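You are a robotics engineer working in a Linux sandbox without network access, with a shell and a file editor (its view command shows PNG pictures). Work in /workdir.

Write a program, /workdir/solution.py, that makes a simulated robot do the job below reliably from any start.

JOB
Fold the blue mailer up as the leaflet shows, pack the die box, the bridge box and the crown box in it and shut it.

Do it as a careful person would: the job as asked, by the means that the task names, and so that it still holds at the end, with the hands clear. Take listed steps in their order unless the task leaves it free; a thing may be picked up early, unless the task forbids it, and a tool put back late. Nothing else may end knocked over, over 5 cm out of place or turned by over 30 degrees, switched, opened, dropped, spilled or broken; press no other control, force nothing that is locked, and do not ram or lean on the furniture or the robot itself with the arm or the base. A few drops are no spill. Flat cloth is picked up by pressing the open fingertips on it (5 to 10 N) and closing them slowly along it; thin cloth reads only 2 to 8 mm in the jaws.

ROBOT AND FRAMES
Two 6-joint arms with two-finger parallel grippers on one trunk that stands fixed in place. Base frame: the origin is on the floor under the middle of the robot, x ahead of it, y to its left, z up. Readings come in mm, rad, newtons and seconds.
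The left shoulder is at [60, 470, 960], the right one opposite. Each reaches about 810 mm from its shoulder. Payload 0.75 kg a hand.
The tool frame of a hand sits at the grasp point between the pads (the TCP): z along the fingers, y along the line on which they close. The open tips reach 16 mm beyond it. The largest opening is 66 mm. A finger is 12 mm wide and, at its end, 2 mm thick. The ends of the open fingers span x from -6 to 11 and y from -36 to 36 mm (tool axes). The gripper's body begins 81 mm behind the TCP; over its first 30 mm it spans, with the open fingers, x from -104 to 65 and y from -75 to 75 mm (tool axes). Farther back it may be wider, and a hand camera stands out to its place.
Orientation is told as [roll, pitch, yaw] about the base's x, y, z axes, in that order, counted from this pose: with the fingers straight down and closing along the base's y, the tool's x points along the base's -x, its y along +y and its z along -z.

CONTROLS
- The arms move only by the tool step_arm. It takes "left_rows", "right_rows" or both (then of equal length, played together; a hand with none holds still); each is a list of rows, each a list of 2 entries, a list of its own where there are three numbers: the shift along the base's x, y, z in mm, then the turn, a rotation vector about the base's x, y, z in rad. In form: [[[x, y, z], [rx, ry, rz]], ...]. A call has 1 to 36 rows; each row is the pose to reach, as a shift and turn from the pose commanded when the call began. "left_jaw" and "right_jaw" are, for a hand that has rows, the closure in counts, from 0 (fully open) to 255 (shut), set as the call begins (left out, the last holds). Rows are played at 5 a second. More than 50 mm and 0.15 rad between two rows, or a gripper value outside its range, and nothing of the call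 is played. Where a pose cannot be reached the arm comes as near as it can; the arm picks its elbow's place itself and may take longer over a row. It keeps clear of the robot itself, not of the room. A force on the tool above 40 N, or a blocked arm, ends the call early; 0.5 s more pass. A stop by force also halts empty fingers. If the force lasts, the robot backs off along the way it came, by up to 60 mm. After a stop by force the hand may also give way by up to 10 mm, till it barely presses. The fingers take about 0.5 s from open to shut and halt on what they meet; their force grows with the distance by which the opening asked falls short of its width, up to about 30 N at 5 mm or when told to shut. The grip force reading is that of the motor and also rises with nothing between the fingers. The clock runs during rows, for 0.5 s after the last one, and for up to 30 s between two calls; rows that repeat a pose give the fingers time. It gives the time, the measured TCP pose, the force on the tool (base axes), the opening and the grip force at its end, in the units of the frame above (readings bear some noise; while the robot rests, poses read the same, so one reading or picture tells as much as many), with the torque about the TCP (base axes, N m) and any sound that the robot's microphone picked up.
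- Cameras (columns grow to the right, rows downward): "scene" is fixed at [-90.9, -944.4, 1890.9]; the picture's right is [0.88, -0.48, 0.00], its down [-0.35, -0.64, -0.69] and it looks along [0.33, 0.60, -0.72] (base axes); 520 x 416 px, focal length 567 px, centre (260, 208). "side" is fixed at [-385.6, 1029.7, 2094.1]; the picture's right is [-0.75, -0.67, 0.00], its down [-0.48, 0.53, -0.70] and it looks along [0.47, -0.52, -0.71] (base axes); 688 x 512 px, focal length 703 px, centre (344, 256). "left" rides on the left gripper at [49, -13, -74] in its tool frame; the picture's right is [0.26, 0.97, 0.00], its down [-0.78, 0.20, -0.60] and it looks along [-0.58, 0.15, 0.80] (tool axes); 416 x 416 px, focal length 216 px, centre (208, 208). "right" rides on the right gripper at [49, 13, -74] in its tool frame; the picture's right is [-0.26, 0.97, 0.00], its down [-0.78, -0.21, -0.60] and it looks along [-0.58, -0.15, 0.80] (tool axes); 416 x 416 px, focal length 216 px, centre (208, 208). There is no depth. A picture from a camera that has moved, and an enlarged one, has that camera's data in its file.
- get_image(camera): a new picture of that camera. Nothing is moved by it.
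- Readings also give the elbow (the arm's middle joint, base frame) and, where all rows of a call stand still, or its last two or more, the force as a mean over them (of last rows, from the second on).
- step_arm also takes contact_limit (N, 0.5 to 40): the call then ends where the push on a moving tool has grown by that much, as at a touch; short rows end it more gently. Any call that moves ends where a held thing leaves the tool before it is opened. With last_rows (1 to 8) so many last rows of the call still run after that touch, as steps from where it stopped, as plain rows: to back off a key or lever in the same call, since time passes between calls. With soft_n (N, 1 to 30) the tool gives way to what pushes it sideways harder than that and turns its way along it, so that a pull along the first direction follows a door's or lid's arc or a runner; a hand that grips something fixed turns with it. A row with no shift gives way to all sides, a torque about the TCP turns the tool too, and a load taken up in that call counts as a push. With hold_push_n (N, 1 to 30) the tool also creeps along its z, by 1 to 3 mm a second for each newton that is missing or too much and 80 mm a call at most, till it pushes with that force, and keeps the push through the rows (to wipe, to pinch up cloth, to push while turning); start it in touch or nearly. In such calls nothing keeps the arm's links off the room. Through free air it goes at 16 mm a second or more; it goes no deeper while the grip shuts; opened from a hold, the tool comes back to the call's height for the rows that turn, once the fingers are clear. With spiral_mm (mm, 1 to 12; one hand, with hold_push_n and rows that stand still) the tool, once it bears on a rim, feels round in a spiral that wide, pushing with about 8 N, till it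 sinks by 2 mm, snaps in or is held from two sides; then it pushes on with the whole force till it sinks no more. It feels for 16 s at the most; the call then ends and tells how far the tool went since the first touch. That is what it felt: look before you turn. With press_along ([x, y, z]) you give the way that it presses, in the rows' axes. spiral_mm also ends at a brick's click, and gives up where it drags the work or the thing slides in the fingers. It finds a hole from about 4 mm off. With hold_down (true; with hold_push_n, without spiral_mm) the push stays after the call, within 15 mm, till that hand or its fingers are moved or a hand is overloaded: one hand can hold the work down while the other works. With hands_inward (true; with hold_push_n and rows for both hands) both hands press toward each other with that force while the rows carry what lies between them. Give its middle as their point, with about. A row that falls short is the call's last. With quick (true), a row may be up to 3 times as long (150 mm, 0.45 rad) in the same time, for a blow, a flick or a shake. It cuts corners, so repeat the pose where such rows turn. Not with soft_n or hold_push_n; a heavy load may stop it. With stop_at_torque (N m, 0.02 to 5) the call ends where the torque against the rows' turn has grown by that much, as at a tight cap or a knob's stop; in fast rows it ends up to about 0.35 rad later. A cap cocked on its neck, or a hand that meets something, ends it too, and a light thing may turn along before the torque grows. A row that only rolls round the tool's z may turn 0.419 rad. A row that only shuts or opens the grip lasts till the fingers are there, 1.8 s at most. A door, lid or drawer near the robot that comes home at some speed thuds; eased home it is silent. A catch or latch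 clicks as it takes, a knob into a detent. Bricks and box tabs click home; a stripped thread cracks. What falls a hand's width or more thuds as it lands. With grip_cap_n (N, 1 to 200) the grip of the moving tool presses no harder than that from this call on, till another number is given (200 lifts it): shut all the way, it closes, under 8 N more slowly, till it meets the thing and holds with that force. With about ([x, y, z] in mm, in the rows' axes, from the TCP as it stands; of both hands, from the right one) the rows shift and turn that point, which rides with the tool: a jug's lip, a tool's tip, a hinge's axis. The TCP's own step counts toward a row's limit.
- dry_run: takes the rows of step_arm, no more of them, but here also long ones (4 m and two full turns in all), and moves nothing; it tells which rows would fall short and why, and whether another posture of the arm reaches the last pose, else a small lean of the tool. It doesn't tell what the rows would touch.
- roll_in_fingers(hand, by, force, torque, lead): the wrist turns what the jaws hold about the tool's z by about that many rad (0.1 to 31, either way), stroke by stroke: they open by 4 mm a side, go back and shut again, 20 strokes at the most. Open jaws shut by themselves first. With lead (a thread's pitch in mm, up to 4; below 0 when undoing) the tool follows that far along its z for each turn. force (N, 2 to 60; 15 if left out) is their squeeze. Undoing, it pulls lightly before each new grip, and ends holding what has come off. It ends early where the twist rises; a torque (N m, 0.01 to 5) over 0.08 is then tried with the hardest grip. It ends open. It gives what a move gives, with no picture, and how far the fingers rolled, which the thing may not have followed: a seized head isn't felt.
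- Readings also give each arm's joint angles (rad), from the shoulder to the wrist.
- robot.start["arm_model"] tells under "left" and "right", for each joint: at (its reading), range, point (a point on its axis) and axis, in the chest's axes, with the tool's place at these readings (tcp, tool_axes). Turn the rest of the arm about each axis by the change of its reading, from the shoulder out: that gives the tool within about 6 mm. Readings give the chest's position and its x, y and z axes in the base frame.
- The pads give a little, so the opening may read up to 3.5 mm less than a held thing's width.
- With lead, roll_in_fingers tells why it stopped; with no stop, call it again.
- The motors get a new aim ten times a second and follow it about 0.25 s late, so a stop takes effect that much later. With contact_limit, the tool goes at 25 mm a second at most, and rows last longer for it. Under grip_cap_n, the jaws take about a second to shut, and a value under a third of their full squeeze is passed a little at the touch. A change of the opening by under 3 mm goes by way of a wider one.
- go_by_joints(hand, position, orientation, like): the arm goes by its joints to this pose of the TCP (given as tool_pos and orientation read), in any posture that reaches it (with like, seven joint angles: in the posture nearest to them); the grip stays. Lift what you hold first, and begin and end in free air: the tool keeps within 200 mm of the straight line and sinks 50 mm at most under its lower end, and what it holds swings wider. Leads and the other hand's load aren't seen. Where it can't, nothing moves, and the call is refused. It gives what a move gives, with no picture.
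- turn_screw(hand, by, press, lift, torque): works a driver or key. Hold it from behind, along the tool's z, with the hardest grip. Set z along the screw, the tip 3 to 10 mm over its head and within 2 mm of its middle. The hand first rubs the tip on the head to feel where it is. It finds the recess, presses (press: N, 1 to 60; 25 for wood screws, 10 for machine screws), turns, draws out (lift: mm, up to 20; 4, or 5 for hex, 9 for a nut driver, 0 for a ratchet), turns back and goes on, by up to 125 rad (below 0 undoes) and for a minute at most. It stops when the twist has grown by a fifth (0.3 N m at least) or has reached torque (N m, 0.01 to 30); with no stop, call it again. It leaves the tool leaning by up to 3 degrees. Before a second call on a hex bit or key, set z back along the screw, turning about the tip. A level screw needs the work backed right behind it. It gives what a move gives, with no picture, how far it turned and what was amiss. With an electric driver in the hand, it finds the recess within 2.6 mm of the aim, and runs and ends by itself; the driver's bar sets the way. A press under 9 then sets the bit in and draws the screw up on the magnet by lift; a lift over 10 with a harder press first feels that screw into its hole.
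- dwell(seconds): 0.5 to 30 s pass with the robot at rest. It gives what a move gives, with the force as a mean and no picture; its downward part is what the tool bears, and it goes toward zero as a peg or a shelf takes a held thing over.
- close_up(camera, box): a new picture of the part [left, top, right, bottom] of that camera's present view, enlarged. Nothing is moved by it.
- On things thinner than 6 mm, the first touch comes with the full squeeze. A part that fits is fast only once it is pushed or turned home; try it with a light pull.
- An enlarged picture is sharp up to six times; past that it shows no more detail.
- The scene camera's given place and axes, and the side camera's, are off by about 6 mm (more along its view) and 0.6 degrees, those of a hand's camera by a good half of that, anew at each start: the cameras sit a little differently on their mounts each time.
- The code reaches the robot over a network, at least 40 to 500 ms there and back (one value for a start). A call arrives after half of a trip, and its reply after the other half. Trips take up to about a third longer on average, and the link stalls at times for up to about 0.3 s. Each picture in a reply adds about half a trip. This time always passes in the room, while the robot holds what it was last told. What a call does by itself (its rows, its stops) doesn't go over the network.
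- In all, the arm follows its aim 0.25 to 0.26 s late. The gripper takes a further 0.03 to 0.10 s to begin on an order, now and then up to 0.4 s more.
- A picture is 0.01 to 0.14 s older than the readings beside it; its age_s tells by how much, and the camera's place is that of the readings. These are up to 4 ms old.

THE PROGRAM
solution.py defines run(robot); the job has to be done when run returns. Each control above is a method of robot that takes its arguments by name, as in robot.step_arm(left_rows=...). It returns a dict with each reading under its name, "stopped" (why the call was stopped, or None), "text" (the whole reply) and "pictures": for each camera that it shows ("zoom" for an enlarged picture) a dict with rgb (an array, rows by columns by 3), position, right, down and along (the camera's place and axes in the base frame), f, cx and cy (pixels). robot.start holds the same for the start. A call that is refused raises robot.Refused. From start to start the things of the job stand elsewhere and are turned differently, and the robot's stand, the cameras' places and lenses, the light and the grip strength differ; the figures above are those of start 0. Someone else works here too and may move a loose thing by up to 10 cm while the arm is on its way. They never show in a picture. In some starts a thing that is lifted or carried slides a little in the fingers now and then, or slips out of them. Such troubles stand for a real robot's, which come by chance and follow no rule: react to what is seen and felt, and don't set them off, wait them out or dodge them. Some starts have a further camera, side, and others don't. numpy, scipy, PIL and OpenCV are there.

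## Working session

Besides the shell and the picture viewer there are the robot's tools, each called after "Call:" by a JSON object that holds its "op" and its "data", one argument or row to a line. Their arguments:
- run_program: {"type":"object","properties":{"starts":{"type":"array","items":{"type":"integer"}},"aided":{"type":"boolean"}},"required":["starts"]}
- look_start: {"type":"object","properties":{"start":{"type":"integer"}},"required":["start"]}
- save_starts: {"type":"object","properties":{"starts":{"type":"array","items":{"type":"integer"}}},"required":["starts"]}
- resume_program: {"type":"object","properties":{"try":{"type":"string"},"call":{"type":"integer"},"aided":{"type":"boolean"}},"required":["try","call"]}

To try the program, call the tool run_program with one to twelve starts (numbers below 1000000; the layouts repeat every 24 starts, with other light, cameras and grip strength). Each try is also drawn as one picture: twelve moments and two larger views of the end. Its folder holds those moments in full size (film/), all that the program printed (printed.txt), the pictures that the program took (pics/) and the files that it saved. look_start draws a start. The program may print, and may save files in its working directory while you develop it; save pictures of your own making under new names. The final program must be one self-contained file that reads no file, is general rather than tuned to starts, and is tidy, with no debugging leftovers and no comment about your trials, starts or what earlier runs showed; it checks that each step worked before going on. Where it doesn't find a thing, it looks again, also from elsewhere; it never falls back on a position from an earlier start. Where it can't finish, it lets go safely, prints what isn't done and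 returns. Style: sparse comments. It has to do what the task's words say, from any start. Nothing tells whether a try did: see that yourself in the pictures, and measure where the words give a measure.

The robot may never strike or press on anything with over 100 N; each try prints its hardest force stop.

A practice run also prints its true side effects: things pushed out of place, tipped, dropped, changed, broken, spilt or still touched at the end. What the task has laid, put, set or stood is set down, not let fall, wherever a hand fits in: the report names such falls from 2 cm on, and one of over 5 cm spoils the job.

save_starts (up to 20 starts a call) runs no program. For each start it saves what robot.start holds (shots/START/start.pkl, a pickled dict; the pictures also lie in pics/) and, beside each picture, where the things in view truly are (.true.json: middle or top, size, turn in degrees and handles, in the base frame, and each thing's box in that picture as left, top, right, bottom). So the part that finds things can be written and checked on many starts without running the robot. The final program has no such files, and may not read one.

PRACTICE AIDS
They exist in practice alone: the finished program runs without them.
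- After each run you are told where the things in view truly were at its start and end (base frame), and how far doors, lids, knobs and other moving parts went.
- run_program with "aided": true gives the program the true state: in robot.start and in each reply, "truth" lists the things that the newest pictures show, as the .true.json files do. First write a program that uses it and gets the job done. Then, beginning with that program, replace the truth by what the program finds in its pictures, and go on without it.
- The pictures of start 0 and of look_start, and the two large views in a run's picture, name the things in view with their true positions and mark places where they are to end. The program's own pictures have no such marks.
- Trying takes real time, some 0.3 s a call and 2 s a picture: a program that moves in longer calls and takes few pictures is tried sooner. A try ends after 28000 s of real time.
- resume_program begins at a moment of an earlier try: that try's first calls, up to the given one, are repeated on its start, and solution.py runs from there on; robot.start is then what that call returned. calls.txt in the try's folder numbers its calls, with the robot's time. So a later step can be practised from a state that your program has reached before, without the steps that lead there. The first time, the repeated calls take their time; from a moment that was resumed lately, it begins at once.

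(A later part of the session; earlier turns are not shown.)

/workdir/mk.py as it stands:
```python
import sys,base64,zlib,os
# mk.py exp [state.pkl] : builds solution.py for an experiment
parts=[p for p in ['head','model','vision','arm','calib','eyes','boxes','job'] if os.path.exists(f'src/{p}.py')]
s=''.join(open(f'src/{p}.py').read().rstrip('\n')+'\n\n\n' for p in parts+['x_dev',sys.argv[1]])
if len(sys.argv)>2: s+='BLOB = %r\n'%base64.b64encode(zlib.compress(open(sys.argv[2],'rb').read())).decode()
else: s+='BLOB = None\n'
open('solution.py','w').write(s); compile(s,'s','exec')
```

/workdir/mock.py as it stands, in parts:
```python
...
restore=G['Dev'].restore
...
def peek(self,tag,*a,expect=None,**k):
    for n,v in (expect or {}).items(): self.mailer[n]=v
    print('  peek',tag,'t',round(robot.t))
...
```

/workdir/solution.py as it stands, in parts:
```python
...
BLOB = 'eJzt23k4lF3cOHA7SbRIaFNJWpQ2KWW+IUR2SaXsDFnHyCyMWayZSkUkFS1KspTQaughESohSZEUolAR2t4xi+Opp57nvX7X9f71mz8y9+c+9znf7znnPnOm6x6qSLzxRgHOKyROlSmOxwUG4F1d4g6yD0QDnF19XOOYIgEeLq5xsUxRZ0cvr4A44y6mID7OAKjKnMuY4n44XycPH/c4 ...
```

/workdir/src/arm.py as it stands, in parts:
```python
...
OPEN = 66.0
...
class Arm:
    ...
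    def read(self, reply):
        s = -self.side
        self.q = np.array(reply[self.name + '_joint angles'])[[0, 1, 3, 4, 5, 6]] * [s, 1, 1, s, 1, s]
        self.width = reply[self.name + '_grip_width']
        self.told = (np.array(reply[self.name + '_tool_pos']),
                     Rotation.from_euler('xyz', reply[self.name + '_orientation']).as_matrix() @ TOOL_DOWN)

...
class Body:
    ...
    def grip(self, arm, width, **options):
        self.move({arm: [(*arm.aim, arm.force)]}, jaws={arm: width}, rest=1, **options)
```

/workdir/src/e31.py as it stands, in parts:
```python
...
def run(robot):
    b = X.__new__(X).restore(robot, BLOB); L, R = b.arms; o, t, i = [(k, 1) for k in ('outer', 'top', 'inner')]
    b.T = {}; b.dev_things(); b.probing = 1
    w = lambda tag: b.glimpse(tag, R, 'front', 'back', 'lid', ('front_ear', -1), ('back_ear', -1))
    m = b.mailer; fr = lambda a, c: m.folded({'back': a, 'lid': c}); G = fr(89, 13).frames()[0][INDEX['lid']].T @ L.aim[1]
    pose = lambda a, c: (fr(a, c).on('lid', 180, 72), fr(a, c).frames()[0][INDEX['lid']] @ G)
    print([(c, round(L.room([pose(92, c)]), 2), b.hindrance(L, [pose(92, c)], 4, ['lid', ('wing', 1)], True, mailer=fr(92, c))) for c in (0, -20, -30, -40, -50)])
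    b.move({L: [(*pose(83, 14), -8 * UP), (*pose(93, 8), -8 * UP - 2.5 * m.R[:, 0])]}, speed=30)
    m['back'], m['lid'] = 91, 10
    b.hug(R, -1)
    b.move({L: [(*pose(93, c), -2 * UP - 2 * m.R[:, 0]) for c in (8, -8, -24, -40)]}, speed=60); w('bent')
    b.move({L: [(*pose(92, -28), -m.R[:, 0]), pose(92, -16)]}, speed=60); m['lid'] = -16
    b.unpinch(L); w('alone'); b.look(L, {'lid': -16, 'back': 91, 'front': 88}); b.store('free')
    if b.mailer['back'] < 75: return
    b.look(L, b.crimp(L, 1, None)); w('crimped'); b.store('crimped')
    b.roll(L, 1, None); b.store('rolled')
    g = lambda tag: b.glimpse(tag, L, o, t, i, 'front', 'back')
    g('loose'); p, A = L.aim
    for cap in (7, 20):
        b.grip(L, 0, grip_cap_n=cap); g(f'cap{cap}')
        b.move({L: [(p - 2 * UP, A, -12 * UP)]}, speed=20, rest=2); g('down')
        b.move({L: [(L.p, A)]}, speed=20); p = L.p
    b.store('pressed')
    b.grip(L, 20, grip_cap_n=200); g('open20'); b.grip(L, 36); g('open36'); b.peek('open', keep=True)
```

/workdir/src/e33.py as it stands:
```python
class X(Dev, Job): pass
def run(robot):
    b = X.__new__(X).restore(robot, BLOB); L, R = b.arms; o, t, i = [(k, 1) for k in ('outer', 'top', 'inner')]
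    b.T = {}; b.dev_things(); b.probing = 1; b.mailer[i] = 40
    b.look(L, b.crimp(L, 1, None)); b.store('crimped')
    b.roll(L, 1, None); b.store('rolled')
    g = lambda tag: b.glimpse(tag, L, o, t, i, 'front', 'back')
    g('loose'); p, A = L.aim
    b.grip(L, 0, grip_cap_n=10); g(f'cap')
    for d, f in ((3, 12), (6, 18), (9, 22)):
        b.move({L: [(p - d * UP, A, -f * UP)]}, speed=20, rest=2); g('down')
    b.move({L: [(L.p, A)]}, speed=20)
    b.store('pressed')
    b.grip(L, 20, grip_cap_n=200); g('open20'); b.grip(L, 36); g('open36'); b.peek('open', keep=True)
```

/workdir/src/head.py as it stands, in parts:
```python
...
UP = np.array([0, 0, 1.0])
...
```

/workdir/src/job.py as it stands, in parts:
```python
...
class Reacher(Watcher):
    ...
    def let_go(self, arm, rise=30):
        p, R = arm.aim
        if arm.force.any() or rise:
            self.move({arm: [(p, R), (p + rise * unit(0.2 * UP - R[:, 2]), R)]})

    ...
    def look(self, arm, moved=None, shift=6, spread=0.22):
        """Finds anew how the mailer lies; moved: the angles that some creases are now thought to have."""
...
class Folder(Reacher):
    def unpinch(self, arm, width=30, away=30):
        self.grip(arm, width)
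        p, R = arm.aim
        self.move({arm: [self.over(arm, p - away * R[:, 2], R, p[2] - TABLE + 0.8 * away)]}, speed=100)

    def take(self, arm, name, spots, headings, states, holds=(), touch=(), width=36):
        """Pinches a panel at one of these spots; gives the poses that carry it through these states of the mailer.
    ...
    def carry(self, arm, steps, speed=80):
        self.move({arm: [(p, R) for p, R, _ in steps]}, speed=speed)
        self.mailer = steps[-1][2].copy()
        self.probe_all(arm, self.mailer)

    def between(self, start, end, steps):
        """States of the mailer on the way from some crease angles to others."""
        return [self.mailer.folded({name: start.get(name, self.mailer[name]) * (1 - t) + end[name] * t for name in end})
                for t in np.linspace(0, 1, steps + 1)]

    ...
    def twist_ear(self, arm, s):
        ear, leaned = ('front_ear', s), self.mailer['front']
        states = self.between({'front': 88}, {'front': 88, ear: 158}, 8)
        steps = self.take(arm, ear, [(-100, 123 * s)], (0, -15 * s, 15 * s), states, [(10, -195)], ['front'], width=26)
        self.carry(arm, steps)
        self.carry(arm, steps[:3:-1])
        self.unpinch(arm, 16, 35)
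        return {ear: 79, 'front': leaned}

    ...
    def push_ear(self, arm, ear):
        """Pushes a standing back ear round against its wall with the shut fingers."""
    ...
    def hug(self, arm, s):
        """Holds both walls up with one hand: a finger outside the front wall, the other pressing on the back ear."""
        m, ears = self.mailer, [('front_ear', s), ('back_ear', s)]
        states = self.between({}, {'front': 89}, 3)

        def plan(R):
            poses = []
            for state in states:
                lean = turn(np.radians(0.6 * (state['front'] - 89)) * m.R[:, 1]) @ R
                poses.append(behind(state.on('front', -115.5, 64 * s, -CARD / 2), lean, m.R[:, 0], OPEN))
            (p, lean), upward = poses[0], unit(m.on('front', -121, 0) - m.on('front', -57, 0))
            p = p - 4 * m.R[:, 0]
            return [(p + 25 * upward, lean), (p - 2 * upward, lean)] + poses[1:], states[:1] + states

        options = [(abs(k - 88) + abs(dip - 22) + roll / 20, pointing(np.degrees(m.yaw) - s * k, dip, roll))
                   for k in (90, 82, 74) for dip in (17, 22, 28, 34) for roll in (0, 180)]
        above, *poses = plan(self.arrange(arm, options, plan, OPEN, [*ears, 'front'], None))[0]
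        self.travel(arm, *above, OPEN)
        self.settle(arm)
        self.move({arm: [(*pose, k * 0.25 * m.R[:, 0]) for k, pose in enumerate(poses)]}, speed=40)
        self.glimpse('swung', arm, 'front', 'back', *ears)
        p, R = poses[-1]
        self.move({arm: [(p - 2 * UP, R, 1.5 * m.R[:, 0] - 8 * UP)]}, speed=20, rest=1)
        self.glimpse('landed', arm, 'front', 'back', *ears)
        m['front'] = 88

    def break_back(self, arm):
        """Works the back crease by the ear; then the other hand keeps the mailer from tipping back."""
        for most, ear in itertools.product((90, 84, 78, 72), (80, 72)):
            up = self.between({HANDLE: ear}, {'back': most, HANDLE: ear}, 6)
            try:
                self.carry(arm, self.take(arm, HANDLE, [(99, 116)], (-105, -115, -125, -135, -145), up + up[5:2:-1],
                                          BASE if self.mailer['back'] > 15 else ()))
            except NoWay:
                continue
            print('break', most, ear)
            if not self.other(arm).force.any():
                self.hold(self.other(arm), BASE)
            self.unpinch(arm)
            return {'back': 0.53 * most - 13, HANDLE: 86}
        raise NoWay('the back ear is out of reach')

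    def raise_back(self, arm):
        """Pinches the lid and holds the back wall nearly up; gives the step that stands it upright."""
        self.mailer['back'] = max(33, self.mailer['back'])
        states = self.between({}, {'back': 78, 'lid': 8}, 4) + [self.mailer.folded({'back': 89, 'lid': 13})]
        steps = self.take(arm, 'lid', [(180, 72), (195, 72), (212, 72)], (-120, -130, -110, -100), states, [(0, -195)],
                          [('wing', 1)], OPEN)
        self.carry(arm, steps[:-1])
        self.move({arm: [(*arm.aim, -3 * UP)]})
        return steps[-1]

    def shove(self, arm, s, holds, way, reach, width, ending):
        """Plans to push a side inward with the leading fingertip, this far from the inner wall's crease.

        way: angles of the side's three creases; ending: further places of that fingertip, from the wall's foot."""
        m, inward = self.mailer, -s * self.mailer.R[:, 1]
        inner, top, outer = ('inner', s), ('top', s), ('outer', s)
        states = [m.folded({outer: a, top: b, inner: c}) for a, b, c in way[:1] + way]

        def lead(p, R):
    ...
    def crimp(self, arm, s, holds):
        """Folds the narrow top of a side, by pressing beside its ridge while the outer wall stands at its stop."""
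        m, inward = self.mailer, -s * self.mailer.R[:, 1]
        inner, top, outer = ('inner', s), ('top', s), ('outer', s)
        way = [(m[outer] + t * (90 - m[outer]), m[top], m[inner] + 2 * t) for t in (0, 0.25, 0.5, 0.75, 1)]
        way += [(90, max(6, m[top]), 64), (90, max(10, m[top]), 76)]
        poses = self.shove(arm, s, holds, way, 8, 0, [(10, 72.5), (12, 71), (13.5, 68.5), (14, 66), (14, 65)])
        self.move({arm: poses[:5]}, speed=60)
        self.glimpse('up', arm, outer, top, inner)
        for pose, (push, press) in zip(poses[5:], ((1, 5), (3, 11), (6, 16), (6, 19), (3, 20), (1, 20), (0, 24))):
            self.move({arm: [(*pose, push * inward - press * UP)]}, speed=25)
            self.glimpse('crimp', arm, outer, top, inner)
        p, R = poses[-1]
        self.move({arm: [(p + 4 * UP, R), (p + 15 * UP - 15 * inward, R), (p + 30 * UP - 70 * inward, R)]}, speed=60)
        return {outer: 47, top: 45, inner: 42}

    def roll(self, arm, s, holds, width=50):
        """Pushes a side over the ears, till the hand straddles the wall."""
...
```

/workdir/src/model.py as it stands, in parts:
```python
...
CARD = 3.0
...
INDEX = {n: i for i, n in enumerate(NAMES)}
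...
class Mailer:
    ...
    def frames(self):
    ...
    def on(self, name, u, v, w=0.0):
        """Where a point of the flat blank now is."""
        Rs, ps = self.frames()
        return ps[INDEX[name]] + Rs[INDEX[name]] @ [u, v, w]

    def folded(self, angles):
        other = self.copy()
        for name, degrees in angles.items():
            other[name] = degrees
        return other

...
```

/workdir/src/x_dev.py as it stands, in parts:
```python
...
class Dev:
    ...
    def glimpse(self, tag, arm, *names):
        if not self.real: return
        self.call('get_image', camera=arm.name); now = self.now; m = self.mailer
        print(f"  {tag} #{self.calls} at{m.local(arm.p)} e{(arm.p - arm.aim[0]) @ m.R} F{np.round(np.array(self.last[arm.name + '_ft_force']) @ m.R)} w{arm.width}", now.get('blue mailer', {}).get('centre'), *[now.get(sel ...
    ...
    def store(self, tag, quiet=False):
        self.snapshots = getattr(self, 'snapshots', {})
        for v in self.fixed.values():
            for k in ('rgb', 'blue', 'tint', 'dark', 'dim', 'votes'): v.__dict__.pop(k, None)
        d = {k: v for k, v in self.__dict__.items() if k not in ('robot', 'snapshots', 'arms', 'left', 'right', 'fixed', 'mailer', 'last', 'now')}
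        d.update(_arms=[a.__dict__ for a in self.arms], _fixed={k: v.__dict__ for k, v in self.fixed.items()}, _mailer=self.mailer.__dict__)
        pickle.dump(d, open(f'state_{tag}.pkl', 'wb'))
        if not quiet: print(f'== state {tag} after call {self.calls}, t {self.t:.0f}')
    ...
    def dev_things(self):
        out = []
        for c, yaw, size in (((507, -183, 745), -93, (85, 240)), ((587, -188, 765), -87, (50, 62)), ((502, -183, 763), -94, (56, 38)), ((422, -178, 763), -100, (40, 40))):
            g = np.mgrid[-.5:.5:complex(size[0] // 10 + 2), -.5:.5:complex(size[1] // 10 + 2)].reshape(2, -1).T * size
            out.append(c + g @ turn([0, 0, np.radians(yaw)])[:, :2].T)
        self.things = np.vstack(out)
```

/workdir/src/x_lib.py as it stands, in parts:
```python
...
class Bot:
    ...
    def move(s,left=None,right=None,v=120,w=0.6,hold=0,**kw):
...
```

Call:
{"op": "resume_program", "data": {
  "try": "084_start22",
  "call": 235,
  "aided": true
}}

```text
start 22: the program ran to its end; ended at 585 s after 53 calls; force stops 0; side effects: case mailer front is still touched; case mailer left inner is still touched; case mailer right back ear is still touched; picture: runs/085_start22/film.png
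truly, at the start (base frame, mm): blue mailer middle [374.0, 163.0, 741.0], turned -80.0 degrees; die box middle [587.0, -188.0, 755.0], turned -87.0 degrees; blue mailer inside top [378.0, 164.0, 743.0], turned -80.0 degrees; bridge box middle [502.0, -183.0, 754.0], turned -94.0 degrees; crown box middle [422.0, -178.0, 754.0], turned -100.0 degrees; blue mailer front wall middle [286.0, 148.0, 741.0], turned to 0.0 degrees (shut 90.0, open 0.0); blue mailer right front ear middle [306.0, 40.0, 741.0], turned to -0.0 degrees (shut 90.0, open 0.0); blue mailer right outer wall middle [395.0, 44.0, 741.0], turned to -0.0 degrees (shut 90.0, open 0.0); blue mailer right wall top middle [401.0, 9.0, 741.0], turned to 0.0 degrees (shut 90.0, open 0.0); blue mailer back wall middle [461.0, 179.0, 741.0], turned to 0.0 degrees (shut 90.0, open 0.0); blue mailer left front ear middle [268.0, 256.0, 741.0], turned to -0.0 degrees (shut 90.0, open 0.0); blue mailer right back ear middle [479.0, 70.0, 741.0], turned to 0.0 degrees (shut 90.0, open 0.0); blue mailer left outer wall middle [353.0, 282.0, 741.0], turned to -0.0 degrees (shut 90.0, open 0.0); blue mailer right inner wall middle [407.0, -26.0, 741.0], turned to 0.0 degrees (shut 90.0, open 0.0); blue mailer left wall top middle [346.0, 318.0, 741.0], turned to 0.0 degrees (shut 90.0, open 0.0); blue mailer left back ear middle [441.0, 287.0, 741.0], turned to 0.0 degrees (shut 90.0, open 0.0)
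truly, at the end (base frame, mm): blue mailer middle [373.0, 149.0, 741.0], turned -77.0 degrees; die box middle [587.0, -188.0, 755.0], turned -87.0 degrees; blue mailer inside top [376.0, 150.0, 743.0], turned -77.0 degrees; bridge box middle [502.0, -183.0, 754.0], turned -94.0 degrees; crown box middle [422.0, -178.0, 754.0], turned -100.0 degrees; blue mailer left outer wall middle [352.0, 235.0, 774.0], turned to 89.2 degrees (shut 90.0, open 0.0); blue mailer left front ear middle [321.0, 224.0, 773.0], turned to 89.4 degrees (shut 90.0, open 0.0); blue mailer left inner wall middle [355.0, 222.0, 779.0], turned to 108.3 degrees (shut 90.0, open 0.0); blue mailer right front ear middle [361.0, 54.0, 773.0], turned to 79.3 degrees (shut 90.0, open 0.0); blue mailer left wall top middle [353.0, 233.0, 808.0], turned to 57.3 degrees (shut 90.0, open 0.0); blue mailer left back ear middle [383.0, 239.0, 772.0], turned to 89.5 degrees (shut 90.0, open 0.0); blue mailer right back ear middle [423.0, 71.0, 772.0], turned to 85.3 degrees (shut 90.0, open 0.0); blue mailer right outer wall middle [401.0, 31.0, 742.0], turned to 0.4 degrees (shut 90.0, open 0.0); blue mailer front wall middle [317.0, 136.0, 774.0], turned to 88.3 degrees (shut 90.0, open 0.0); blue mailer right wall top middle [409.0, -4.0, 742.0], turned to -0.3 degrees (shut 90.0, open 0.0); blue mailer back wall middle [427.0, 162.0, 774.0], turned to 91.3 degrees (shut 90.0, open 0.0)
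truly, parts that move: blue mailer front wall turns from 90 (shut) to 0 (open) degrees: 0 at the start, 0 to 91.3 on the way, 88.3 at the end; blue mailer right front ear turns from 90 (shut) to 0 (open) degrees: -0 at the start, -0 to 79.4 on the way, 79.3 at the end; blue mailer right outer wall turns from 90 (shut) to 0 (open) degrees: -0 at the start, -0 to 0.4 on the way, 0.4 at the end; blue mailer right wall top turns from 90 (shut) to 0 (open) degrees: 0 at the start, -0.4 to 0 on the way, -0.3 at the end; blue mailer back wall turns from 90 (shut) to 0 (open) degrees: 0 at the start, 0 to 92.4 on the way, 91.3 at the end; blue mailer left front ear turns from 90 (shut) to 0 (open) degrees: -0 at the start, -0 to 90.2 on the way, 89.4 at the end; blue mailer right back ear turns from 90 (shut) to 0 (open) degrees: 0 at the start, 0 to 92.5 on the way, 85.3 at the end; blue mailer left outer wall turns from 90 (shut) to 0 (open) degrees: -0 at the start, -0 to 90.4 on the way, 89.2 at the end
-0.2] other at[-25.2 -62.7  57. ] z[-0.0, 0.93, -0.37] gap 99
  up #239 at[-5.1 93.2 79.3] e[ 0.9  2.4 -0.5] F[-3.  8.  1.] w0.0 [371.0, 146.0, 741.0] 85.2 2.9 43.6
  crimp #241 at[-5.3 87.1 77.3] e[0.7 0.6 0.5] F[-2.  8.  7.] w0.0 [371.0, 146.0, 741.0] 88.7 5.9 54.6
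  crimp #243 at[-6.4 82.3 74. ] e[-0.4 -2.8 -0.6] F[1. 6. 9.] w0.0 [371.0, 146.0, 741.0] 90.4 11.8 70.2
  crimp #245 at[-7.1 79.6 71.4] e[-1.1 -3.7 -1.7] F[ 4. 11. 15.] w0.0 [371.0, 145.0, 741.0] 90.4 34.6 55.6
  crimp #247 at[-7.3 78.1 70.8] e[-1.3 -3.1 -0.9] F[ 2. 12. 20.] w0.0 [371.0, 145.0, 741.0] 90.4 48.0 43.2
  crimp #249 at[-7.7 77.2 70. ] e[-1.7 -2.5  0.9] F[-1. 10. 21.] w0.0 [371.0, 145.0, 741.0] 90.4 53.6 40.6
  crimp #251 at[-7.2 76.2 69. ] e[-1.2 -3.1  2.4] F[ 1.  3. 24.] w0.0 [371.0, 145.0, 741.0] 90.4 65.1 31.2
  crimp #253 at[-7.2 76.4 68.4] e[-1.2 -2.9  2.8] F[ 4. -1. 29.] w0.0 [371.0, 145.0, 741.0] 90.3 66.9 29.4
  saw z15 #259 t545 [372.1 144.1] 12.6 e[ 0.1 -0.9 -0.5] -0.4 0.74 lbe=89? lo=48? lt=36 li=42(37) rbe=88(92)
== state crimped after call 259, t 545
     left z[0.21, -0.2, -0.96]>[0.21, -0.03, -0.98] x[1.  0.  0.2] other at[-27.  -62.4  57. ] z[0.01, 0.93, -0.37] gap 89
  roll #263 at[-5.3 78.7 79.6] e[0.7 1.2 0.4] F[-3.  7.  1.] w50.1 [372.0, 145.0, 741.0] 81.3 43.5 44.3
  roll #265 at[-4.6 80.9 42.2] e[ 1.4 -6.9  5. ] F[ 1. -4.  7.] w50.3 [373.0, 145.0, 741.0] 85.8 42.0 96.6
  roll #267 at[-5.3 81.9 23.7] e[ 0.7 -2.9  1.4] F[-3.  4.  4.] w50.4 [373.0, 145.0, 741.0] 88.1 53.8 100.1
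== state rolled after call 270, t 567
  loose #271 at[-7.8 85.7 20.3] e[-1.8  1.  -2. ] F[-0. -3.  1.] w17.6 [373.0, 146.0, 742.0] 90.4 57.8 120.3 88.6 91.3
  cap #273 at[-7.9 85.9 20.1] e[-1.9  1.1 -2.2] F[-2. -2.  1.] w8.5 [372.0, 149.0, 742.0] 90.4 59.3 120.3 88.6 91.3
  down #275 at[-7.1 86.  19.9] e[-1.1  1.3  0.6] F[ 1. -2. 18.] w8.6 [372.0, 149.0, 741.0] 90.4 60.5 119.1 88.7 91.3
  down #277 at[-7.9 85.5 17.2] e[-1.9  0.8  1. ] F[-0.  1. 23.] w8.6 [372.0, 149.0, 741.0] 90.3 61.6 118.1 88.6 91.3
  down #279 at[-8.2 85.9 13. ] e[-2.2  1.2 -0.2] F[ 4. -3. 23.] w9.2 [372.0, 149.0, 741.0] 90.3 62.9 116.8 88.6 91.3
== state pressed after call 280, t 579
  open20 #282 at[-9.  86.4 11.9] e[-0.8  0.5 -1.1] F[ 4. -5. -5.] w19.8 [372.0, 149.0, 742.0] 89.9 60.9 113.0 88.4 91.3
  open36 #284 at[-7.8 85.4 12.9] e[ 0.5 -0.5 -0.1] F[ 4. -6. -4.] w35.8 [373.0, 149.0, 742.0] 89.3 57.3 108.3 88.3 91.3
   open [373.0, 149.0, 741.0] -77.0 0 bw=91 fw=88 lbe=90 lfe=89 liw=108 low=89 lwt=57 rbe=85 rfe=79
```

```bash
cd /workdir; cat runs/085_start22/printed.txt | cut -c1-170 | head -9
```

```text
     left z[0.17, -0.22, -0.96]>[0.17, -0.05, -0.98] x[ 0.   1.  -0.2] other at[-25.2 -62.7  57. ] z[-0.0, 0.93, -0.37] gap 99
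  up #239 at[-5.1 93.2 79.3] e[ 0.9  2.4 -0.5] F[-3.  8.  1.] w0.0 [371.0, 146.0, 741.0] 85.2 2.9 43.6
  crimp #241 at[-5.3 87.1 77.3] e[0.7 0.6 0.5] F[-2.  8.  7.] w0.0 [371.0, 146.0, 741.0] 88.7 5.9 54.6
  crimp #243 at[-6.4 82.3 74. ] e[-0.4 -2.8 -0.6] F[1. 6. 9.] w0.0 [371.0, 146.0, 741.0] 90.4 11.8 70.2
  crimp #245 at[-7.1 79.6 71.4] e[-1.1 -3.7 -1.7] F[ 4. 11. 15.] w0.0 [371.0, 145.0, 741.0] 90.4 34.6 55.6
  crimp #247 at[-7.3 78.1 70.8] e[-1.3 -3.1 -0.9] F[ 2. 12. 20.] w0.0 [371.0, 145.0, 741.0] 90.4 48.0 43.2
  crimp #249 at[-7.7 77.2 70. ] e[-1.7 -2.5  0.9] F[-1. 10. 21.] w0.0 [371.0, 145.0, 741.0] 90.4 53.6 40.6
  crimp #251 at[-7.2 76.2 69. ] e[-1.2 -3.1  2.4] F[ 1.  3. 24.] w0.0 [371.0, 145.0, 741.0] 90.4 65.1 31.2
  crimp #253 at[-7.2 76.4 68.4] e[-1.2 -2.9  2.8] F[ 4. -1. 29.] w0.0 [371.0, 145.0, 741.0] 90.3 66.9 29.4
```

```bash
cd /workdir
python - <<'E'
s=open('src/job.py').read()
s=s.replace("states = self.between({}, {'front': 89}, 3)","states = self.between({}, {'front': 85}, 3)").replace("(state['front'] - 89)","(state['front'] - 85)").replace("m['front'] = 88","m['front'] = 85")
s=s.replace("state.on('front', -115.5, 64 * s, -CARD / 2)","state.on('front', -112, 58 * s, -CARD / 2)")
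s=s.replace("    def break_back(self","""    def ease(self, arm, rise=2.3):
        \"\"\"Lets the back wall come off its stop: the walls must not lean in when a side is shut.\"\"\"
        ahead = self.mailer.R[:, 0]
        p, R, press = arm.p + rise * (UP + 1.3 * ahead), arm.R, 8
        for _ in range(8):
            self.move({arm: [(p, R, 2.5 * ahead - press * UP)]}, rest=1)
            self.glimpse('ease', arm, 'front', 'back')
            lack = (p - arm.p)[2]
            if lack < 0.6:
                break
            press -= min(1.2, 0.6 * lack)
        self.mailer['front'], self.mailer['back'] = 88, 89

    def break_back(self""")
open('src/job.py','w').write(s)
s=open('src/e31.py').read()
s=s[:s.index("    b.look(L, b.crimp")].replace("    print([(c, round","    0 and print([(c, round").replace("'front': 88}","'front': 85}")+"    b.ease(R); b.store('eased')\n"+open('src/e33.py').read().split('b.mailer[i] = 40\n')[1]
open('src/e34.py','w').write(s)
E
grep -c "def ease" src/job.py; python mk.py e34 runs/075_start22/state_218.pkl && python mock.py 2>&1 | tail -8
```

```text
1
     right z[0.08, 0.93, -0.37]>[-0.0, 0.93, -0.37] x[ 0.2 -0.4 -0.9] other at[ 41.9  72.  122.3] z[0.1, -0.87, -0.49] gap 104
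  look t 26
     left z[0.17, -0.22, -0.96]>[0.17, -0.05, -0.98] x[ 0.   1.  -0.2] other at[-26.8 -58.   55.5] z[-0.0, 0.93, -0.37] gap 99
  look t 47
     left z[0.21, -0.2, -0.96]>[0.21, -0.03, -0.98] x[-1.  -0.  -0.2] other at[-26.8 -58.   55.5] z[-0.0, 0.93, -0.37] gap 87
   MOCK call 252 left body near ('inner', 1)
   MOCK call 253 left body near ('inner', 1)
  peek open t 70
```

Call:
{"op": "resume_program", "data": {
  "try": "084_start22",
  "call": 218,
  "aided": true
}}

```text
start 22: the program crashed; ended at 580 s after 61 calls; force stops 0; side effects: case mailer right front ear is still touched; picture: runs/086_start22/film.png
truly, at the start (base frame, mm): blue mailer middle [374.0, 163.0, 741.0], turned -80.0 degrees; die box middle [587.0, -188.0, 755.0], turned -87.0 degrees; blue mailer inside top [378.0, 164.0, 743.0], turned -80.0 degrees; bridge box middle [502.0, -183.0, 754.0], turned -94.0 degrees; crown box middle [422.0, -178.0, 754.0], turned -100.0 degrees; blue mailer front wall middle [286.0, 148.0, 741.0], turned to 0.0 degrees (shut 90.0, open 0.0); blue mailer right front ear middle [306.0, 40.0, 741.0], turned to -0.0 degrees (shut 90.0, open 0.0); blue mailer right outer wall middle [395.0, 44.0, 741.0], turned to -0.0 degrees (shut 90.0, open 0.0); blue mailer right wall top middle [401.0, 9.0, 741.0], turned to 0.0 degrees (shut 90.0, open 0.0); blue mailer back wall middle [461.0, 179.0, 741.0], turned to 0.0 degrees (shut 90.0, open 0.0); blue mailer left front ear middle [268.0, 256.0, 741.0], turned to -0.0 degrees (shut 90.0, open 0.0); blue mailer right back ear middle [479.0, 70.0, 741.0], turned to 0.0 degrees (shut 90.0, open 0.0); blue mailer left outer wall middle [353.0, 282.0, 741.0], turned to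 -0.0 degrees (shut 90.0, open 0.0); blue mailer right inner wall middle [407.0, -26.0, 741.0], turned to 0.0 degrees (shut 90.0, open 0.0); blue mailer left wall top middle [346.0, 318.0, 741.0], turned to 0.0 degrees (shut 90.0, open 0.0); blue mailer left back ear middle [441.0, 287.0, 741.0], turned to 0.0 degrees (shut 90.0, open 0.0)
truly, at the end (base frame, mm): blue mailer middle [408.0, 91.0, 759.0], turned -69.0 degrees; die box middle [587.0, -188.0, 755.0], turned -87.0 degrees; blue mailer inside top [412.0, 93.0, 759.0], turned -69.0 degrees; bridge box middle [502.0, -183.0, 754.0], turned -94.0 degrees; crown box middle [422.0, -178.0, 754.0], turned -100.0 degrees; blue mailer front wall middle [354.0, 70.0, 808.0], turned to 66.4 degrees (shut 90.0, open 0.0); blue mailer right front ear middle [410.0, -3.0, 810.0], turned to 80.4 degrees (shut 90.0, open 0.0); blue mailer left inner wall middle [375.0, 239.0, 832.0], turned to 37.5 degrees (shut 90.0, open 0.0); blue mailer left front ear middle [345.0, 162.0, 809.0], turned to 82.5 degrees (shut 90.0, open 0.0); blue mailer left wall top middle [369.0, 227.0, 801.0], turned to 1.4 degrees (shut 90.0, open 0.0); blue mailer right outer wall middle [452.0, -21.0, 759.0], turned to -0.0 degrees (shut 90.0, open 0.0); blue mailer left outer wall middle [372.0, 199.0, 779.0], turned to 40.0 degrees (shut 90.0, open 0.0); blue mailer right back ear middle [506.0, 37.0, 778.0], turned to 86.9 degrees (shut 90.0, open 0.0); blue mailer back wall middle [485.0, 122.0, 755.0], turned to 42.9 degrees (shut 90.0, open 0.0); blue mailer right wall top middle [465.0, -55.0, 759.0], turned to -0.4 degrees (shut 90.0, open 0.0); blue mailer left back ear middle [442.0, 198.0, 777.0], turned to 86.2 degrees (shut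 90.0, open 0.0)
truly, parts that move: blue mailer front wall turns from 90 (shut) to 0 (open) degrees: 0 at the start, 0 to 88.9 on the way, 66.4 at the end; blue mailer right front ear turns from 90 (shut) to 0 (open) degrees: -0 at the start, -0 to 81.9 on the way, 80.4 at the end; blue mailer right outer wall turns from 90 (shut) to 0 (open) degrees: -0 at the start, -0 to 0.1 on the way, -0 at the end; blue mailer right wall top turns from 90 (shut) to 0 (open) degrees: 0 at the start, -0.4 to 0 on the way, -0.4 at the end; blue mailer back wall turns from 90 (shut) to 0 (open) degrees: 0 at the start, 0 to 92.4 on the way, 42.9 at the end; blue mailer left front ear turns from 90 (shut) to 0 (open) degrees: -0 at the start, -0 to 82.7 on the way, 82.5 at the end; blue mailer right back ear turns from 90 (shut) to 0 (open) degrees: 0 at the start, 0 to 93.1 on the way, 86.9 at the end; blue mailer left outer wall turns from 90 (shut) to 0 (open) degrees: -0 at the start, -0 to 57.2 on the way, 40 at the end
2. -2.] w65.9 [398.0, 144.0, 759.0] 68.4 44.0
== state eased after call 247, t 531
     left z[0.17, -0.22, -0.96]>[0.17, -0.05, -0.98] x[ 0.   1.  -0.2] other at[-26.  -60.3  52. ] z[-0.03, 0.91, -0.41] gap 98
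  up #251 at[-6.3 91.3 79.1] e[-0.3  0.9 -0.4] F[-2.  7.  1.] w0.1 [404.0, 96.0, 760.0] 53.1 2.0 41.5
  crimp #253 at[-9.  86.6 73.3] e[-3.   0.1 -3.4] F[-4.  7.  1.] w0.1 [406.0, 92.0, 759.0] 52.3 2.6 43.7
  crimp #255 at[-15.9  80.8  67.7] e[-9.9 -4.3 -6.9] F[-3.  5.  2.] w0.1 [406.0, 91.0, 757.0] 54.0 2.6 43.7
  crimp #257 at[-22.8  74.3  64.2] e[-16.8  -8.9  -9. ] F[-2.  7.  3.] w0.1 [406.0, 91.0, 757.0] 56.3 3.0 45.0
  crimp #259 at[-25.3  73.2  59.1] e[-19.3  -8.1 -12.5] F[-4.  8.  2.] w0.1 [406.0, 91.0, 756.0] 57.2 3.1 45.6
  crimp #261 at[-24.8  76.2  56. ] e[-18.8  -3.6 -13.1] F[-2.  2.  4.] w0.1 [406.0, 91.0, 756.0] 56.7 3.0 45.5
  crimp #263 at[-20.7  80.6  53.7] e[-14.7   1.4 -12.9] F[ 0. -1.  3.] w0.1 [407.0, 91.0, 756.0] 55.7 2.5 44.2
  crimp #265 at[-22.9  87.1  48.4] e[-16.9   7.9 -17.2] F[ 1. -1.  3.] w0.1 [407.0, 91.0, 756.0] 54.2 2.3 43.1
  saw z15 #271 t558 [366.3 154.3] 10.6 e[-40.7  63.3 -16.5] -10.4 0.04 fr=88(67) ba=89(43) lfe=77(82) lo=84(40) lt=19(1) li=39
  saw z16 #271 t558 [423.4  87.1] 23.5 e[ 16.4  -3.9 -16.5] 2.5 0.12 fr=89(67) ba=89(43) lfe=77(82) lo=40 lt=24(1) li=42(38)
  saw z17 #275 t569 [372.2 150.8] 12.5 e[-35.8  59.8 -17.5] -8.5 0.04 fr=88(66) ba=89(43) lfe=77(82) lo=81(40) lt=27(1) li=42(38)
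  saw z18 #275 t569 [462.2 119.6] 71.1 e[ 54.2  28.6 -17.5] 50.1 0.05 fr=87(66) ba=89(43) lfe=77(82) lo=46(40) lt=47(1) li=21(38)
  saw z19 #279 t578 [373.3 149.6] 12.5 e[-34.7  58.6 -17.5] -8.5 0.04 fr=89(66) ba=89(43) lfe=77(82) lo=83(40) lt=13(1) li=15(38)
  saw z20 #279 t578 [428.3  91.1] 25.4 e[ 20.3   0.1 -17.5] 4.4 0.07 fr=88(66) ba=90(43) lfe=77(82) lo=35(40) lt=30(1) li=16(38)
Traceback (most recent call last):
  File "solution.py", line 1650, in run
    b.look(L, b.crimp(L, 1, None)); b.store('crimped')
    ~~~~~~^^^^^^^^^^^^^^^^^^^^^^^^
  File "solution.py", line 1541, in look
    m = super().look(*a, **k); self.store(str(self.calls), quiet=True); return m
  File "solution.py", line 1053, in look
    raise Trouble('the mailer was lost from sight')
<run_path>.Trouble: the mailer was lost from sight
```

```bash
cd /workdir; cat runs/086_start22/printed.txt | cut -c1-170 | head -24
```

```text
     right z[0.08, 0.93, -0.37]>[-0.0, 0.93, -0.37] x[ 0.2 -0.4 -0.9] other at[ 41.9  72.  122.3] z[0.1, -0.87, -0.49] gap 104
  swung #224 at[-30.  -57.9  55.1] e[-0.2  0.1 -0.1] F[-12.  -7.   5.] w65.6 [369.0, 146.0, 742.0] 88.9 None 79.4 93.1
  landed #226 at[-31.2 -60.4  50.1] e[-1.4 -2.4 -3.1] F[-11.  -4.  15.] w65.1 [369.0, 146.0, 741.0] 87.0 None 79.4 92.4
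  bent #228 at[-31.6 -60.6  49.7] e[-1.8 -2.6 -3.5] F[-9. -4. 15.] w65.1 [369.0, 146.0, 741.0] 86.8 92.4 -37.6 79.4 92.6
  alone #232 at[-31.3 -60.3  50.1] e[-1.5 -2.3 -3.1] F[-7. -4. 13.] w65.3 [370.0, 146.0, 741.0] 86.6 92.4 -17.1 79.4 92.8
  saw z14 #237 t518 [370.3 144.7] 11.3 e[ 0.3 -1.3  0.5] -0.7 0.63 fr=85 li=-14(-17) lfe=77(83) li=44(37) rbe=89(93)
== state free after call 237, t 518
  ease #239 at[-19.6 -70.1  45.3] e[ 6.4 -9.8 -6.7] F[-2.  1.  4.] w65.9 [381.0, 140.0, 742.0] 84.6 92.4
  ease #241 at[-13.  -75.8  45.3] e[ 13.  -15.5  -6.7] F[-6. -3.  2.] w65.9 [389.0, 139.0, 742.0] 81.6 84.7
  ease #243 at[-11.3 -74.2  48.2] e[ 14.7 -14.   -3.7] F[-1.  1.  1.] w65.9 [390.0, 140.0, 743.0] 81.8 81.4
  ease #245 at[ -9.9 -73.6  49.4] e[ 16.1 -13.4  -2.6] F[-1. -1. -1.] w65.9 [397.0, 144.0, 758.0] 68.7 44.0
  ease #247 at[ -8.7 -72.5  52.5] e[ 17.3 -12.3   0.5] F[ 2.  2. -2.] w65.9 [398.0, 144.0, 759.0] 68.4 44.0
== state eased after call 247, t 531
     left z[0.17, -0.22, -0.96]>[0.17, -0.05, -0.98] x[ 0.   1.  -0.2] other at[-26.  -60.3  52. ] z[-0.03, 0.91, -0.41] gap 98
  up #251 at[-6.3 91.3 79.1] e[-0.3  0.9 -0.4] F[-2.  7.  1.] w0.1 [404.0, 96.0, 760.0] 53.1 2.0 41.5
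  crimp #253 at[-9.  86.6 73.3] e[-3.   0.1 -3.4] F[-4.  7.  1.] w0.1 [406.0, 92.0, 759.0] 52.3 2.6 43.7
  crimp #255 at[-15.9  80.8  67.7] e[-9.9 -4.3 -6.9] F[-3.  5.  2.] w0.1 [406.0, 91.0, 757.0] 54.0 2.6 43.7
  crimp #257 at[-22.8  74.3  64.2] e[-16.8  -8.9  -9. ] F[-2.  7.  3.] w0.1 [406.0, 91.0, 757.0] 56.3 3.0 45.0
  crimp #259 at[-25.3  73.2  59.1] e[-19.3  -8.1 -12.5] F[-4.  8.  2.] w0.1 [406.0, 91.0, 756.0] 57.2 3.1 45.6
  crimp #261 at[-24.8  76.2  56. ] e[-18.8  -3.6 -13.1] F[-2.  2.  4.] w0.1 [406.0, 91.0, 756.0] 56.7 3.0 45.5
  crimp #263 at[-20.7  80.6  53.7] e[-14.7   1.4 -12.9] F[ 0. -1.  3.] w0.1 [407.0, 91.0, 756.0] 55.7 2.5 44.2
  crimp #265 at[-22.9  87.1  48.4] e[-16.9   7.9 -17.2] F[ 1. -1.  3.] w0.1 [407.0, 91.0, 756.0] 54.2 2.3 43.1
  saw z15 #271 t558 [366.3 154.3] 10.6 e[-40.7  63.3 -16.5] -10.4 0.04 fr=88(67) ba=89(43) lfe=77(82) lo=84(40) lt=19(1) li=39
  saw z16 #271 t558 [423.4  87.1] 23.5 e[ 16.4  -3.9 -16.5] 2.5 0.12 fr=89(67) ba=89(43) lfe=77(82) lo=40 lt=24(1) li=42(38)
```

```bash
cd /workdir
python - <<'E'
import re
s=open('src/job.py').read()
while '    def ease(self' in s:
    a=s.index("    def ease(self"); b=s.index("    def ",a+10); s=s[:a]+s[b:]
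s=s.replace("states = self.between({}, {'front': 85}, 3)","states = self.between({}, {'front': 88}, 3)").replace("(state['front'] - 85)","(state['front'] - 88)").replace("m['front'] = 85","m['front'] = 88")
s=s.replace("state.on('front', -112, 58 * s, -CARD / 2)","state.on('front', -114, 61 * s, -CARD / 2)")
a=s.index("    def raise_back"); b=s.index("    def shove")
s=s[:a]+'''    def clamp(self, arm):
        """Pinches the front wall, stands it up and presses the mailer down by it."""
        s = arm.side
        self.carry(arm, self.take(arm, 'front', [(-99, v * s) for v in (30, 45, 10)], [-s * k for k in (30, 40, 20, 50, 10)],
                                  self.between({}, {'front': 87}, 2), (), width=30))
        self.move({arm: [(*arm.aim, -8 * UP)]})

    def raise_back(self, arm):
        """Pinches the lid and stands the back wall up by it, with the lid leaning back a little."""
        self.mailer['back'] = max(33, self.mailer['back'])
        states = self.between({}, {'back': 86, 'lid': -3}, 4) + [self.mailer.folded({'back': 92, 'lid': -40})]
        steps = self.take(arm, 'lid', [(180, 72), (195, 72), (212, 72)], (-120, -130, -110, -100), states, None,
                          [('wing', 1)], OPEN)
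        p, R, m = steps[0]
        axes, origin = (part[INDEX['lid']] for part in m.frames())
        self.grasp = (p - origin) @ axes, axes.T @ R
        self.carry(arm, steps[:-1])
        self.lean_lid(arm, (86, -3, 2.5, 9))

    def lean_lid(self, arm, *way):
        """Moves the pinched lid: angles of the back wall and the lid, and the forces forward and down."""
        poses = []
        for back, lid, pull, press in way:
            self.mailer = self.mailer.folded({'back': back, 'lid': lid})
            axes, origin = (part[INDEX['lid']] for part in self.mailer.frames())
            poses.append((origin + axes @ self.grasp[0], axes @ self.grasp[1], -pull * self.mailer.R[:, 0] - press * UP))
        self.move({arm: poses}, speed=50)

'''+s[b:]
s=s.replace("return {outer: 47, top: 45, inner: 42}","return {outer: 47, top: 48, inner: 36}")
open('src/job.py','w').write(s)
E
cat > src/e35.py <<'E'
class X(Dev, Job): pass
def run(robot):
    b = X.__new__(X).restore(robot, BLOB); L, R = b.arms; o, t, i = [(k, 1) for k in ('outer', 'top', 'inner')]
    b.T = {}; b.dev_things(); b.probing = 1; b.mailer[i] = 40
    w = lambda tag: b.glimpse(tag, R, 'front', 'back', 'lid', ('front_ear', -1), ('back_ear', -1))
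    b.clamp(R); w('clamp'); b.look(L, {'front': 87})
    b.look(L, b.crimp(L, 1, None))
    if b.real and b.mailer[t] < 38: return
    b.raise_back(L); w('raised'); b.let_go(R, 0); b.unpinch(R); b.look(R, {'back': 86, 'lid': -3, 'front': 66})
    b.push_ear(R, ('back_ear', -1)); b.lean_lid(L, (93, -4, 2.5, 9)); b.look(R, {('back_ear', -1): 88, 'back': 91})
    b.hug(R, -1); b.lean_lid(L, (93, -20, 2, 2), (93, -40, 2, 2), (92, -28, 1, 0), (92, -16, 0, 0))
    b.unpinch(L); w('alone'); b.look(L, {'lid': -16, 'back': 91, 'front': 88})
    if b.mailer['back'] < 75: return
    b.roll(L, 1, None); b.store('rolled')
    g = lambda tag: b.glimpse(tag, L, o, t, i, 'front', 'back')
    g('loose'); b.grip(L, 0, grip_cap_n=4); g(f'cap'); b.store('closed')
    b.peek('closed', keep=True)
E
python mk.py e35 runs/075_start22/state_194.pkl && python mock.py 2>&1 | tail -18
```

```text
  look t 16
     left z[0.17, -0.22, -0.96]>[0.17, -0.05, -0.98] x[ 0.   1.  -0.2] other at[-58.7 -10.   42.4] z[0.03, 0.77, -0.64] gap 36
  look t 37
     left z[-0.42, -0.87, -0.27]>[-0.31, -0.87, -0.39] x[-0.7  0.5 -0.5] other at[-58.7 -10.   42.4] z[0.03, 0.77, -0.64] gap 104
  look t 59
     right z[0.37, 0.8, -0.47]>[0.37, 0.8, -0.47] x[-0.8 -0.  -0.6] other at[ 68.2  72.  122.9] z[-0.06, -0.87, -0.5] gap 106
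  look t 82
     right z[0.09, 0.93, -0.36]>[-0.0, 0.93, -0.37] x[ 0.2 -0.4 -0.9] other at[ 54.1  72.  123.4] z[-0.01, -0.87, -0.5] gap 102
  look t 104
     left z[0.21, -0.2, -0.96]>[0.21, -0.03, -0.98] x[1.  0.  0.2] other at[-27.  -61.   55.4] z[-0.0, 0.93, -0.37] gap 89
  peek closed t 118
```

Call:
{"op": "resume_program", "data": {
  "try": "086_start22",
  "call": 194,
  "aided": true
}}

```text
start 22: the program crashed; ended at 592 s after 85 calls; force stops 0; side effects: case mailer front is still touched; case mailer right front ear is still touched; picture: runs/087_start22/film.png
truly, at the start (base frame, mm): blue mailer middle [374.0, 163.0, 741.0], turned -80.0 degrees; die box middle [587.0, -188.0, 755.0], turned -87.0 degrees; blue mailer inside top [378.0, 164.0, 743.0], turned -80.0 degrees; bridge box middle [502.0, -183.0, 754.0], turned -94.0 degrees; crown box middle [422.0, -178.0, 754.0], turned -100.0 degrees; blue mailer front wall middle [286.0, 148.0, 741.0], turned to 0.0 degrees (shut 90.0, open 0.0); blue mailer right front ear middle [306.0, 40.0, 741.0], turned to -0.0 degrees (shut 90.0, open 0.0); blue mailer right outer wall middle [395.0, 44.0, 741.0], turned to -0.0 degrees (shut 90.0, open 0.0); blue mailer right wall top middle [401.0, 9.0, 741.0], turned to 0.0 degrees (shut 90.0, open 0.0); blue mailer back wall middle [461.0, 179.0, 741.0], turned to 0.0 degrees (shut 90.0, open 0.0); blue mailer left front ear middle [268.0, 256.0, 741.0], turned to -0.0 degrees (shut 90.0, open 0.0); blue mailer right back ear middle [479.0, 70.0, 741.0], turned to 0.0 degrees (shut 90.0, open 0.0); blue mailer left outer wall middle [353.0, 282.0, 741.0], turned to -0.0 degrees (shut 90.0, open 0.0); blue mailer right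 inner wall middle [407.0, -26.0, 741.0], turned to 0.0 degrees (shut 90.0, open 0.0); blue mailer left wall top middle [346.0, 318.0, 741.0], turned to 0.0 degrees (shut 90.0, open 0.0); blue mailer left back ear middle [441.0, 287.0, 741.0], turned to 0.0 degrees (shut 90.0, open 0.0)
truly, at the end (base frame, mm): blue mailer middle [346.0, 158.0, 742.0], turned -63.0 degrees; die box middle [587.0, -188.0, 755.0], turned -87.0 degrees; blue mailer inside top [350.0, 160.0, 743.0], turned -63.0 degrees; bridge box middle [502.0, -183.0, 754.0], turned -94.0 degrees; crown box middle [422.0, -178.0, 754.0], turned -100.0 degrees; blue mailer right front ear middle [348.0, 57.0, 780.0], turned to 77.3 degrees (shut 90.0, open 0.0); blue mailer right outer wall middle [401.0, 50.0, 742.0], turned to 0.3 degrees (shut 90.0, open 0.0); blue mailer front wall middle [286.0, 127.0, 772.0], turned to 69.7 degrees (shut 90.0, open 0.0); blue mailer left inner wall middle [296.0, 256.0, 824.0], turned to 32.7 degrees (shut 90.0, open 0.0); blue mailer right wall top middle [418.0, 18.0, 742.0], turned to -0.1 degrees (shut 90.0, open 0.0); blue mailer right back ear middle [461.0, 95.0, 769.0], turned to 22.3 degrees (shut 90.0, open 0.0); blue mailer left wall top middle [287.0, 274.0, 795.0], turned to 44.1 degrees (shut 90.0, open 0.0); blue mailer right inner wall middle [434.0, -13.0, 742.0], turned to 0.1 degrees (shut 90.0, open 0.0); blue mailer left front ear middle [267.0, 216.0, 780.0], turned to 82.6 degrees (shut 90.0, open 0.0); blue mailer left back ear middle [363.0, 264.0, 781.0], turned to 86.1 degrees (shut 90.0, open 0.0); blue mailer left outer wall middle [297.0, 255.0, 767.0], turned to 49.8 degrees (shut 90.0, open 0.0)
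truly, parts that move: blue mailer front wall turns from 90 (shut) to 0 (open) degrees: 0 at the start, 0 to 91.3 on the way, 69.7 at the end; blue mailer right front ear turns from 90 (shut) to 0 (open) degrees: -0 at the start, -0 to 79.5 on the way, 77.3 at the end; blue mailer right outer wall turns from 90 (shut) to 0 (open) degrees: -0 at the start, -0.1 to 0.8 on the way, 0.3 at the end; blue mailer right wall top turns from 90 (shut) to 0 (open) degrees: 0 at the start, -0.4 to 0 on the way, -0.1 at the end; blue mailer back wall turns from 90 (shut) to 0 (open) degrees: 0 at the start, 0 to 87.6 on the way, 41.5 at the end; blue mailer left front ear turns from 90 (shut) to 0 (open) degrees: -0 at the start, -0 to 128 on the way, 82.6 at the end; blue mailer right back ear turns from 90 (shut) to 0 (open) degrees: 0 at the start, 0 to 47.1 on the way, 22.3 at the end; blue mailer left outer wall turns from 90 (shut) to 0 (open) degrees: -0 at the start, -0 to 92.6 on the way, 49.8 at the end
 left z[-0.42, -0.87, -0.27]>[-0.31, -0.87, -0.39] x[-0.7  0.5 -0.5] other at[-60.4 -10.5  42.4] z[0.05, 0.77, -0.64] gap 103
  raised #237 at[-61.  -10.6  41.6] e[-0.6 -0.1 -0.9] F[-2.  0. 11.] w1.7 [375.0, 149.0, 741.0] 84.6 87.2 0.6 79.4 None
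  saw z14 #245 t514 [370.5 149.3] 11.0 e[ 0.5 -1.7 -0.5] -0.0 0.72 fr=66? ba=86 lfe=78(83) lo=47(51)
     right z[0.24, 0.9, -0.37]>[0.24, 0.9, -0.37] x[-0.8 -0.1 -0.7] other at[ 70.9  70.6 122.9] z[-0.03, -0.87, -0.5] gap 102
  saw z15 #256 t542 [374.5 158. ] 8.7 e[22.5  1.   0.5] 0.7 0.11 ba=97(83) li=-4(10) lo=47(50) rbe=87(23) rw=1(29)
  saw z16 #256 t542 [352.1 155.7] 7.7 e[ 0.1 -1.3  0.5] -0.3 0.53 ba=92(83) li=-4(10) rbe=102(23) rw=1(29)
     right z[0.08, 0.93, -0.37]>[-0.0, 0.93, -0.37] x[ 0.2 -0.4 -0.9] other at[ 67.3  66.1 123.4] z[0.04, -0.87, -0.5] gap 99
  swung #260 at[-26.5 -61.2  57.3] e[ 0.5 -0.2 -0.1] F[-9. -6.  5.] w65.8 [352.0, 156.0, 742.0] 88.8 None 79.3 22.6
  landed #262 at[-28.1 -70.5  33.9] e[ -1.1  -9.5 -21.5] F[-7. -3.  5.] w65.8 [352.0, 156.0, 741.0] 86.7 None 79.3 22.6
  alone #266 at[-23.3 -75.2  30.7] e[  3.7 -14.2 -24.8] F[-4. -3.  4.] w65.8 [348.0, 158.0, 749.0] 74.7 None 2.1 78.3 22.5
  saw z17 #271 t574 [351.4 156.2] 8.6 e[ 5.4 -1.8 -0.5] -18.4 0.03 fr=50(70) ba=54? li=-10? lfe=78(83) rbe=102(22)
  saw z18 #271 t574 [346.5 156.5] 26.3 e[ 0.5 -1.5 -0.5] -0.7 0.39 fr=70 lfe=78(83) rbe=102(22)
  saw z19 #275 t581 [353.9 159.6] 8.9 e[ 7.9  1.6 -0.5] -18.1 0.02 fr=50(70) ba=53(42) rbe=102(22)
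  saw z20 #275 t581 [360.1 159.1] 31.8 e[14.1  1.1 -0.5] 4.8 0.14 fr=56(70) ba=53(42) rbe=102(22)
  saw z21 #279 t590 [355.9 162.5] 8.5 e[ 9.9  4.5 -0.5] -18.5 0.03 fr=53(70) lfe=78(83) rbe=102(22)
  saw z22 #279 t590 [346.6 156.2] 26.8 e[ 0.6 -1.8 -0.5] -0.2 0.32 fr=70 lfe=78(83) rbe=102(22)
Traceback (most recent call last):
  File "solution.py", line 1650, in run
    b.unpinch(L); w('alone'); b.look(L, {'lid': -16, 'back': 91, 'front': 88})
                              ~~~~~~^^^^^^^^^^^^^^^^^^^^^^^^^^^^^^^^^^^^^^^^^^
  File "solution.py", line 1546, in look
    m = super().look(*a, **k); self.store(str(self.calls), quiet=True); return m
  File "solution.py", line 1053, in look
    raise Trouble('the mailer was lost from sight')
<run_path>.Trouble: the mailer was lost from sight
```

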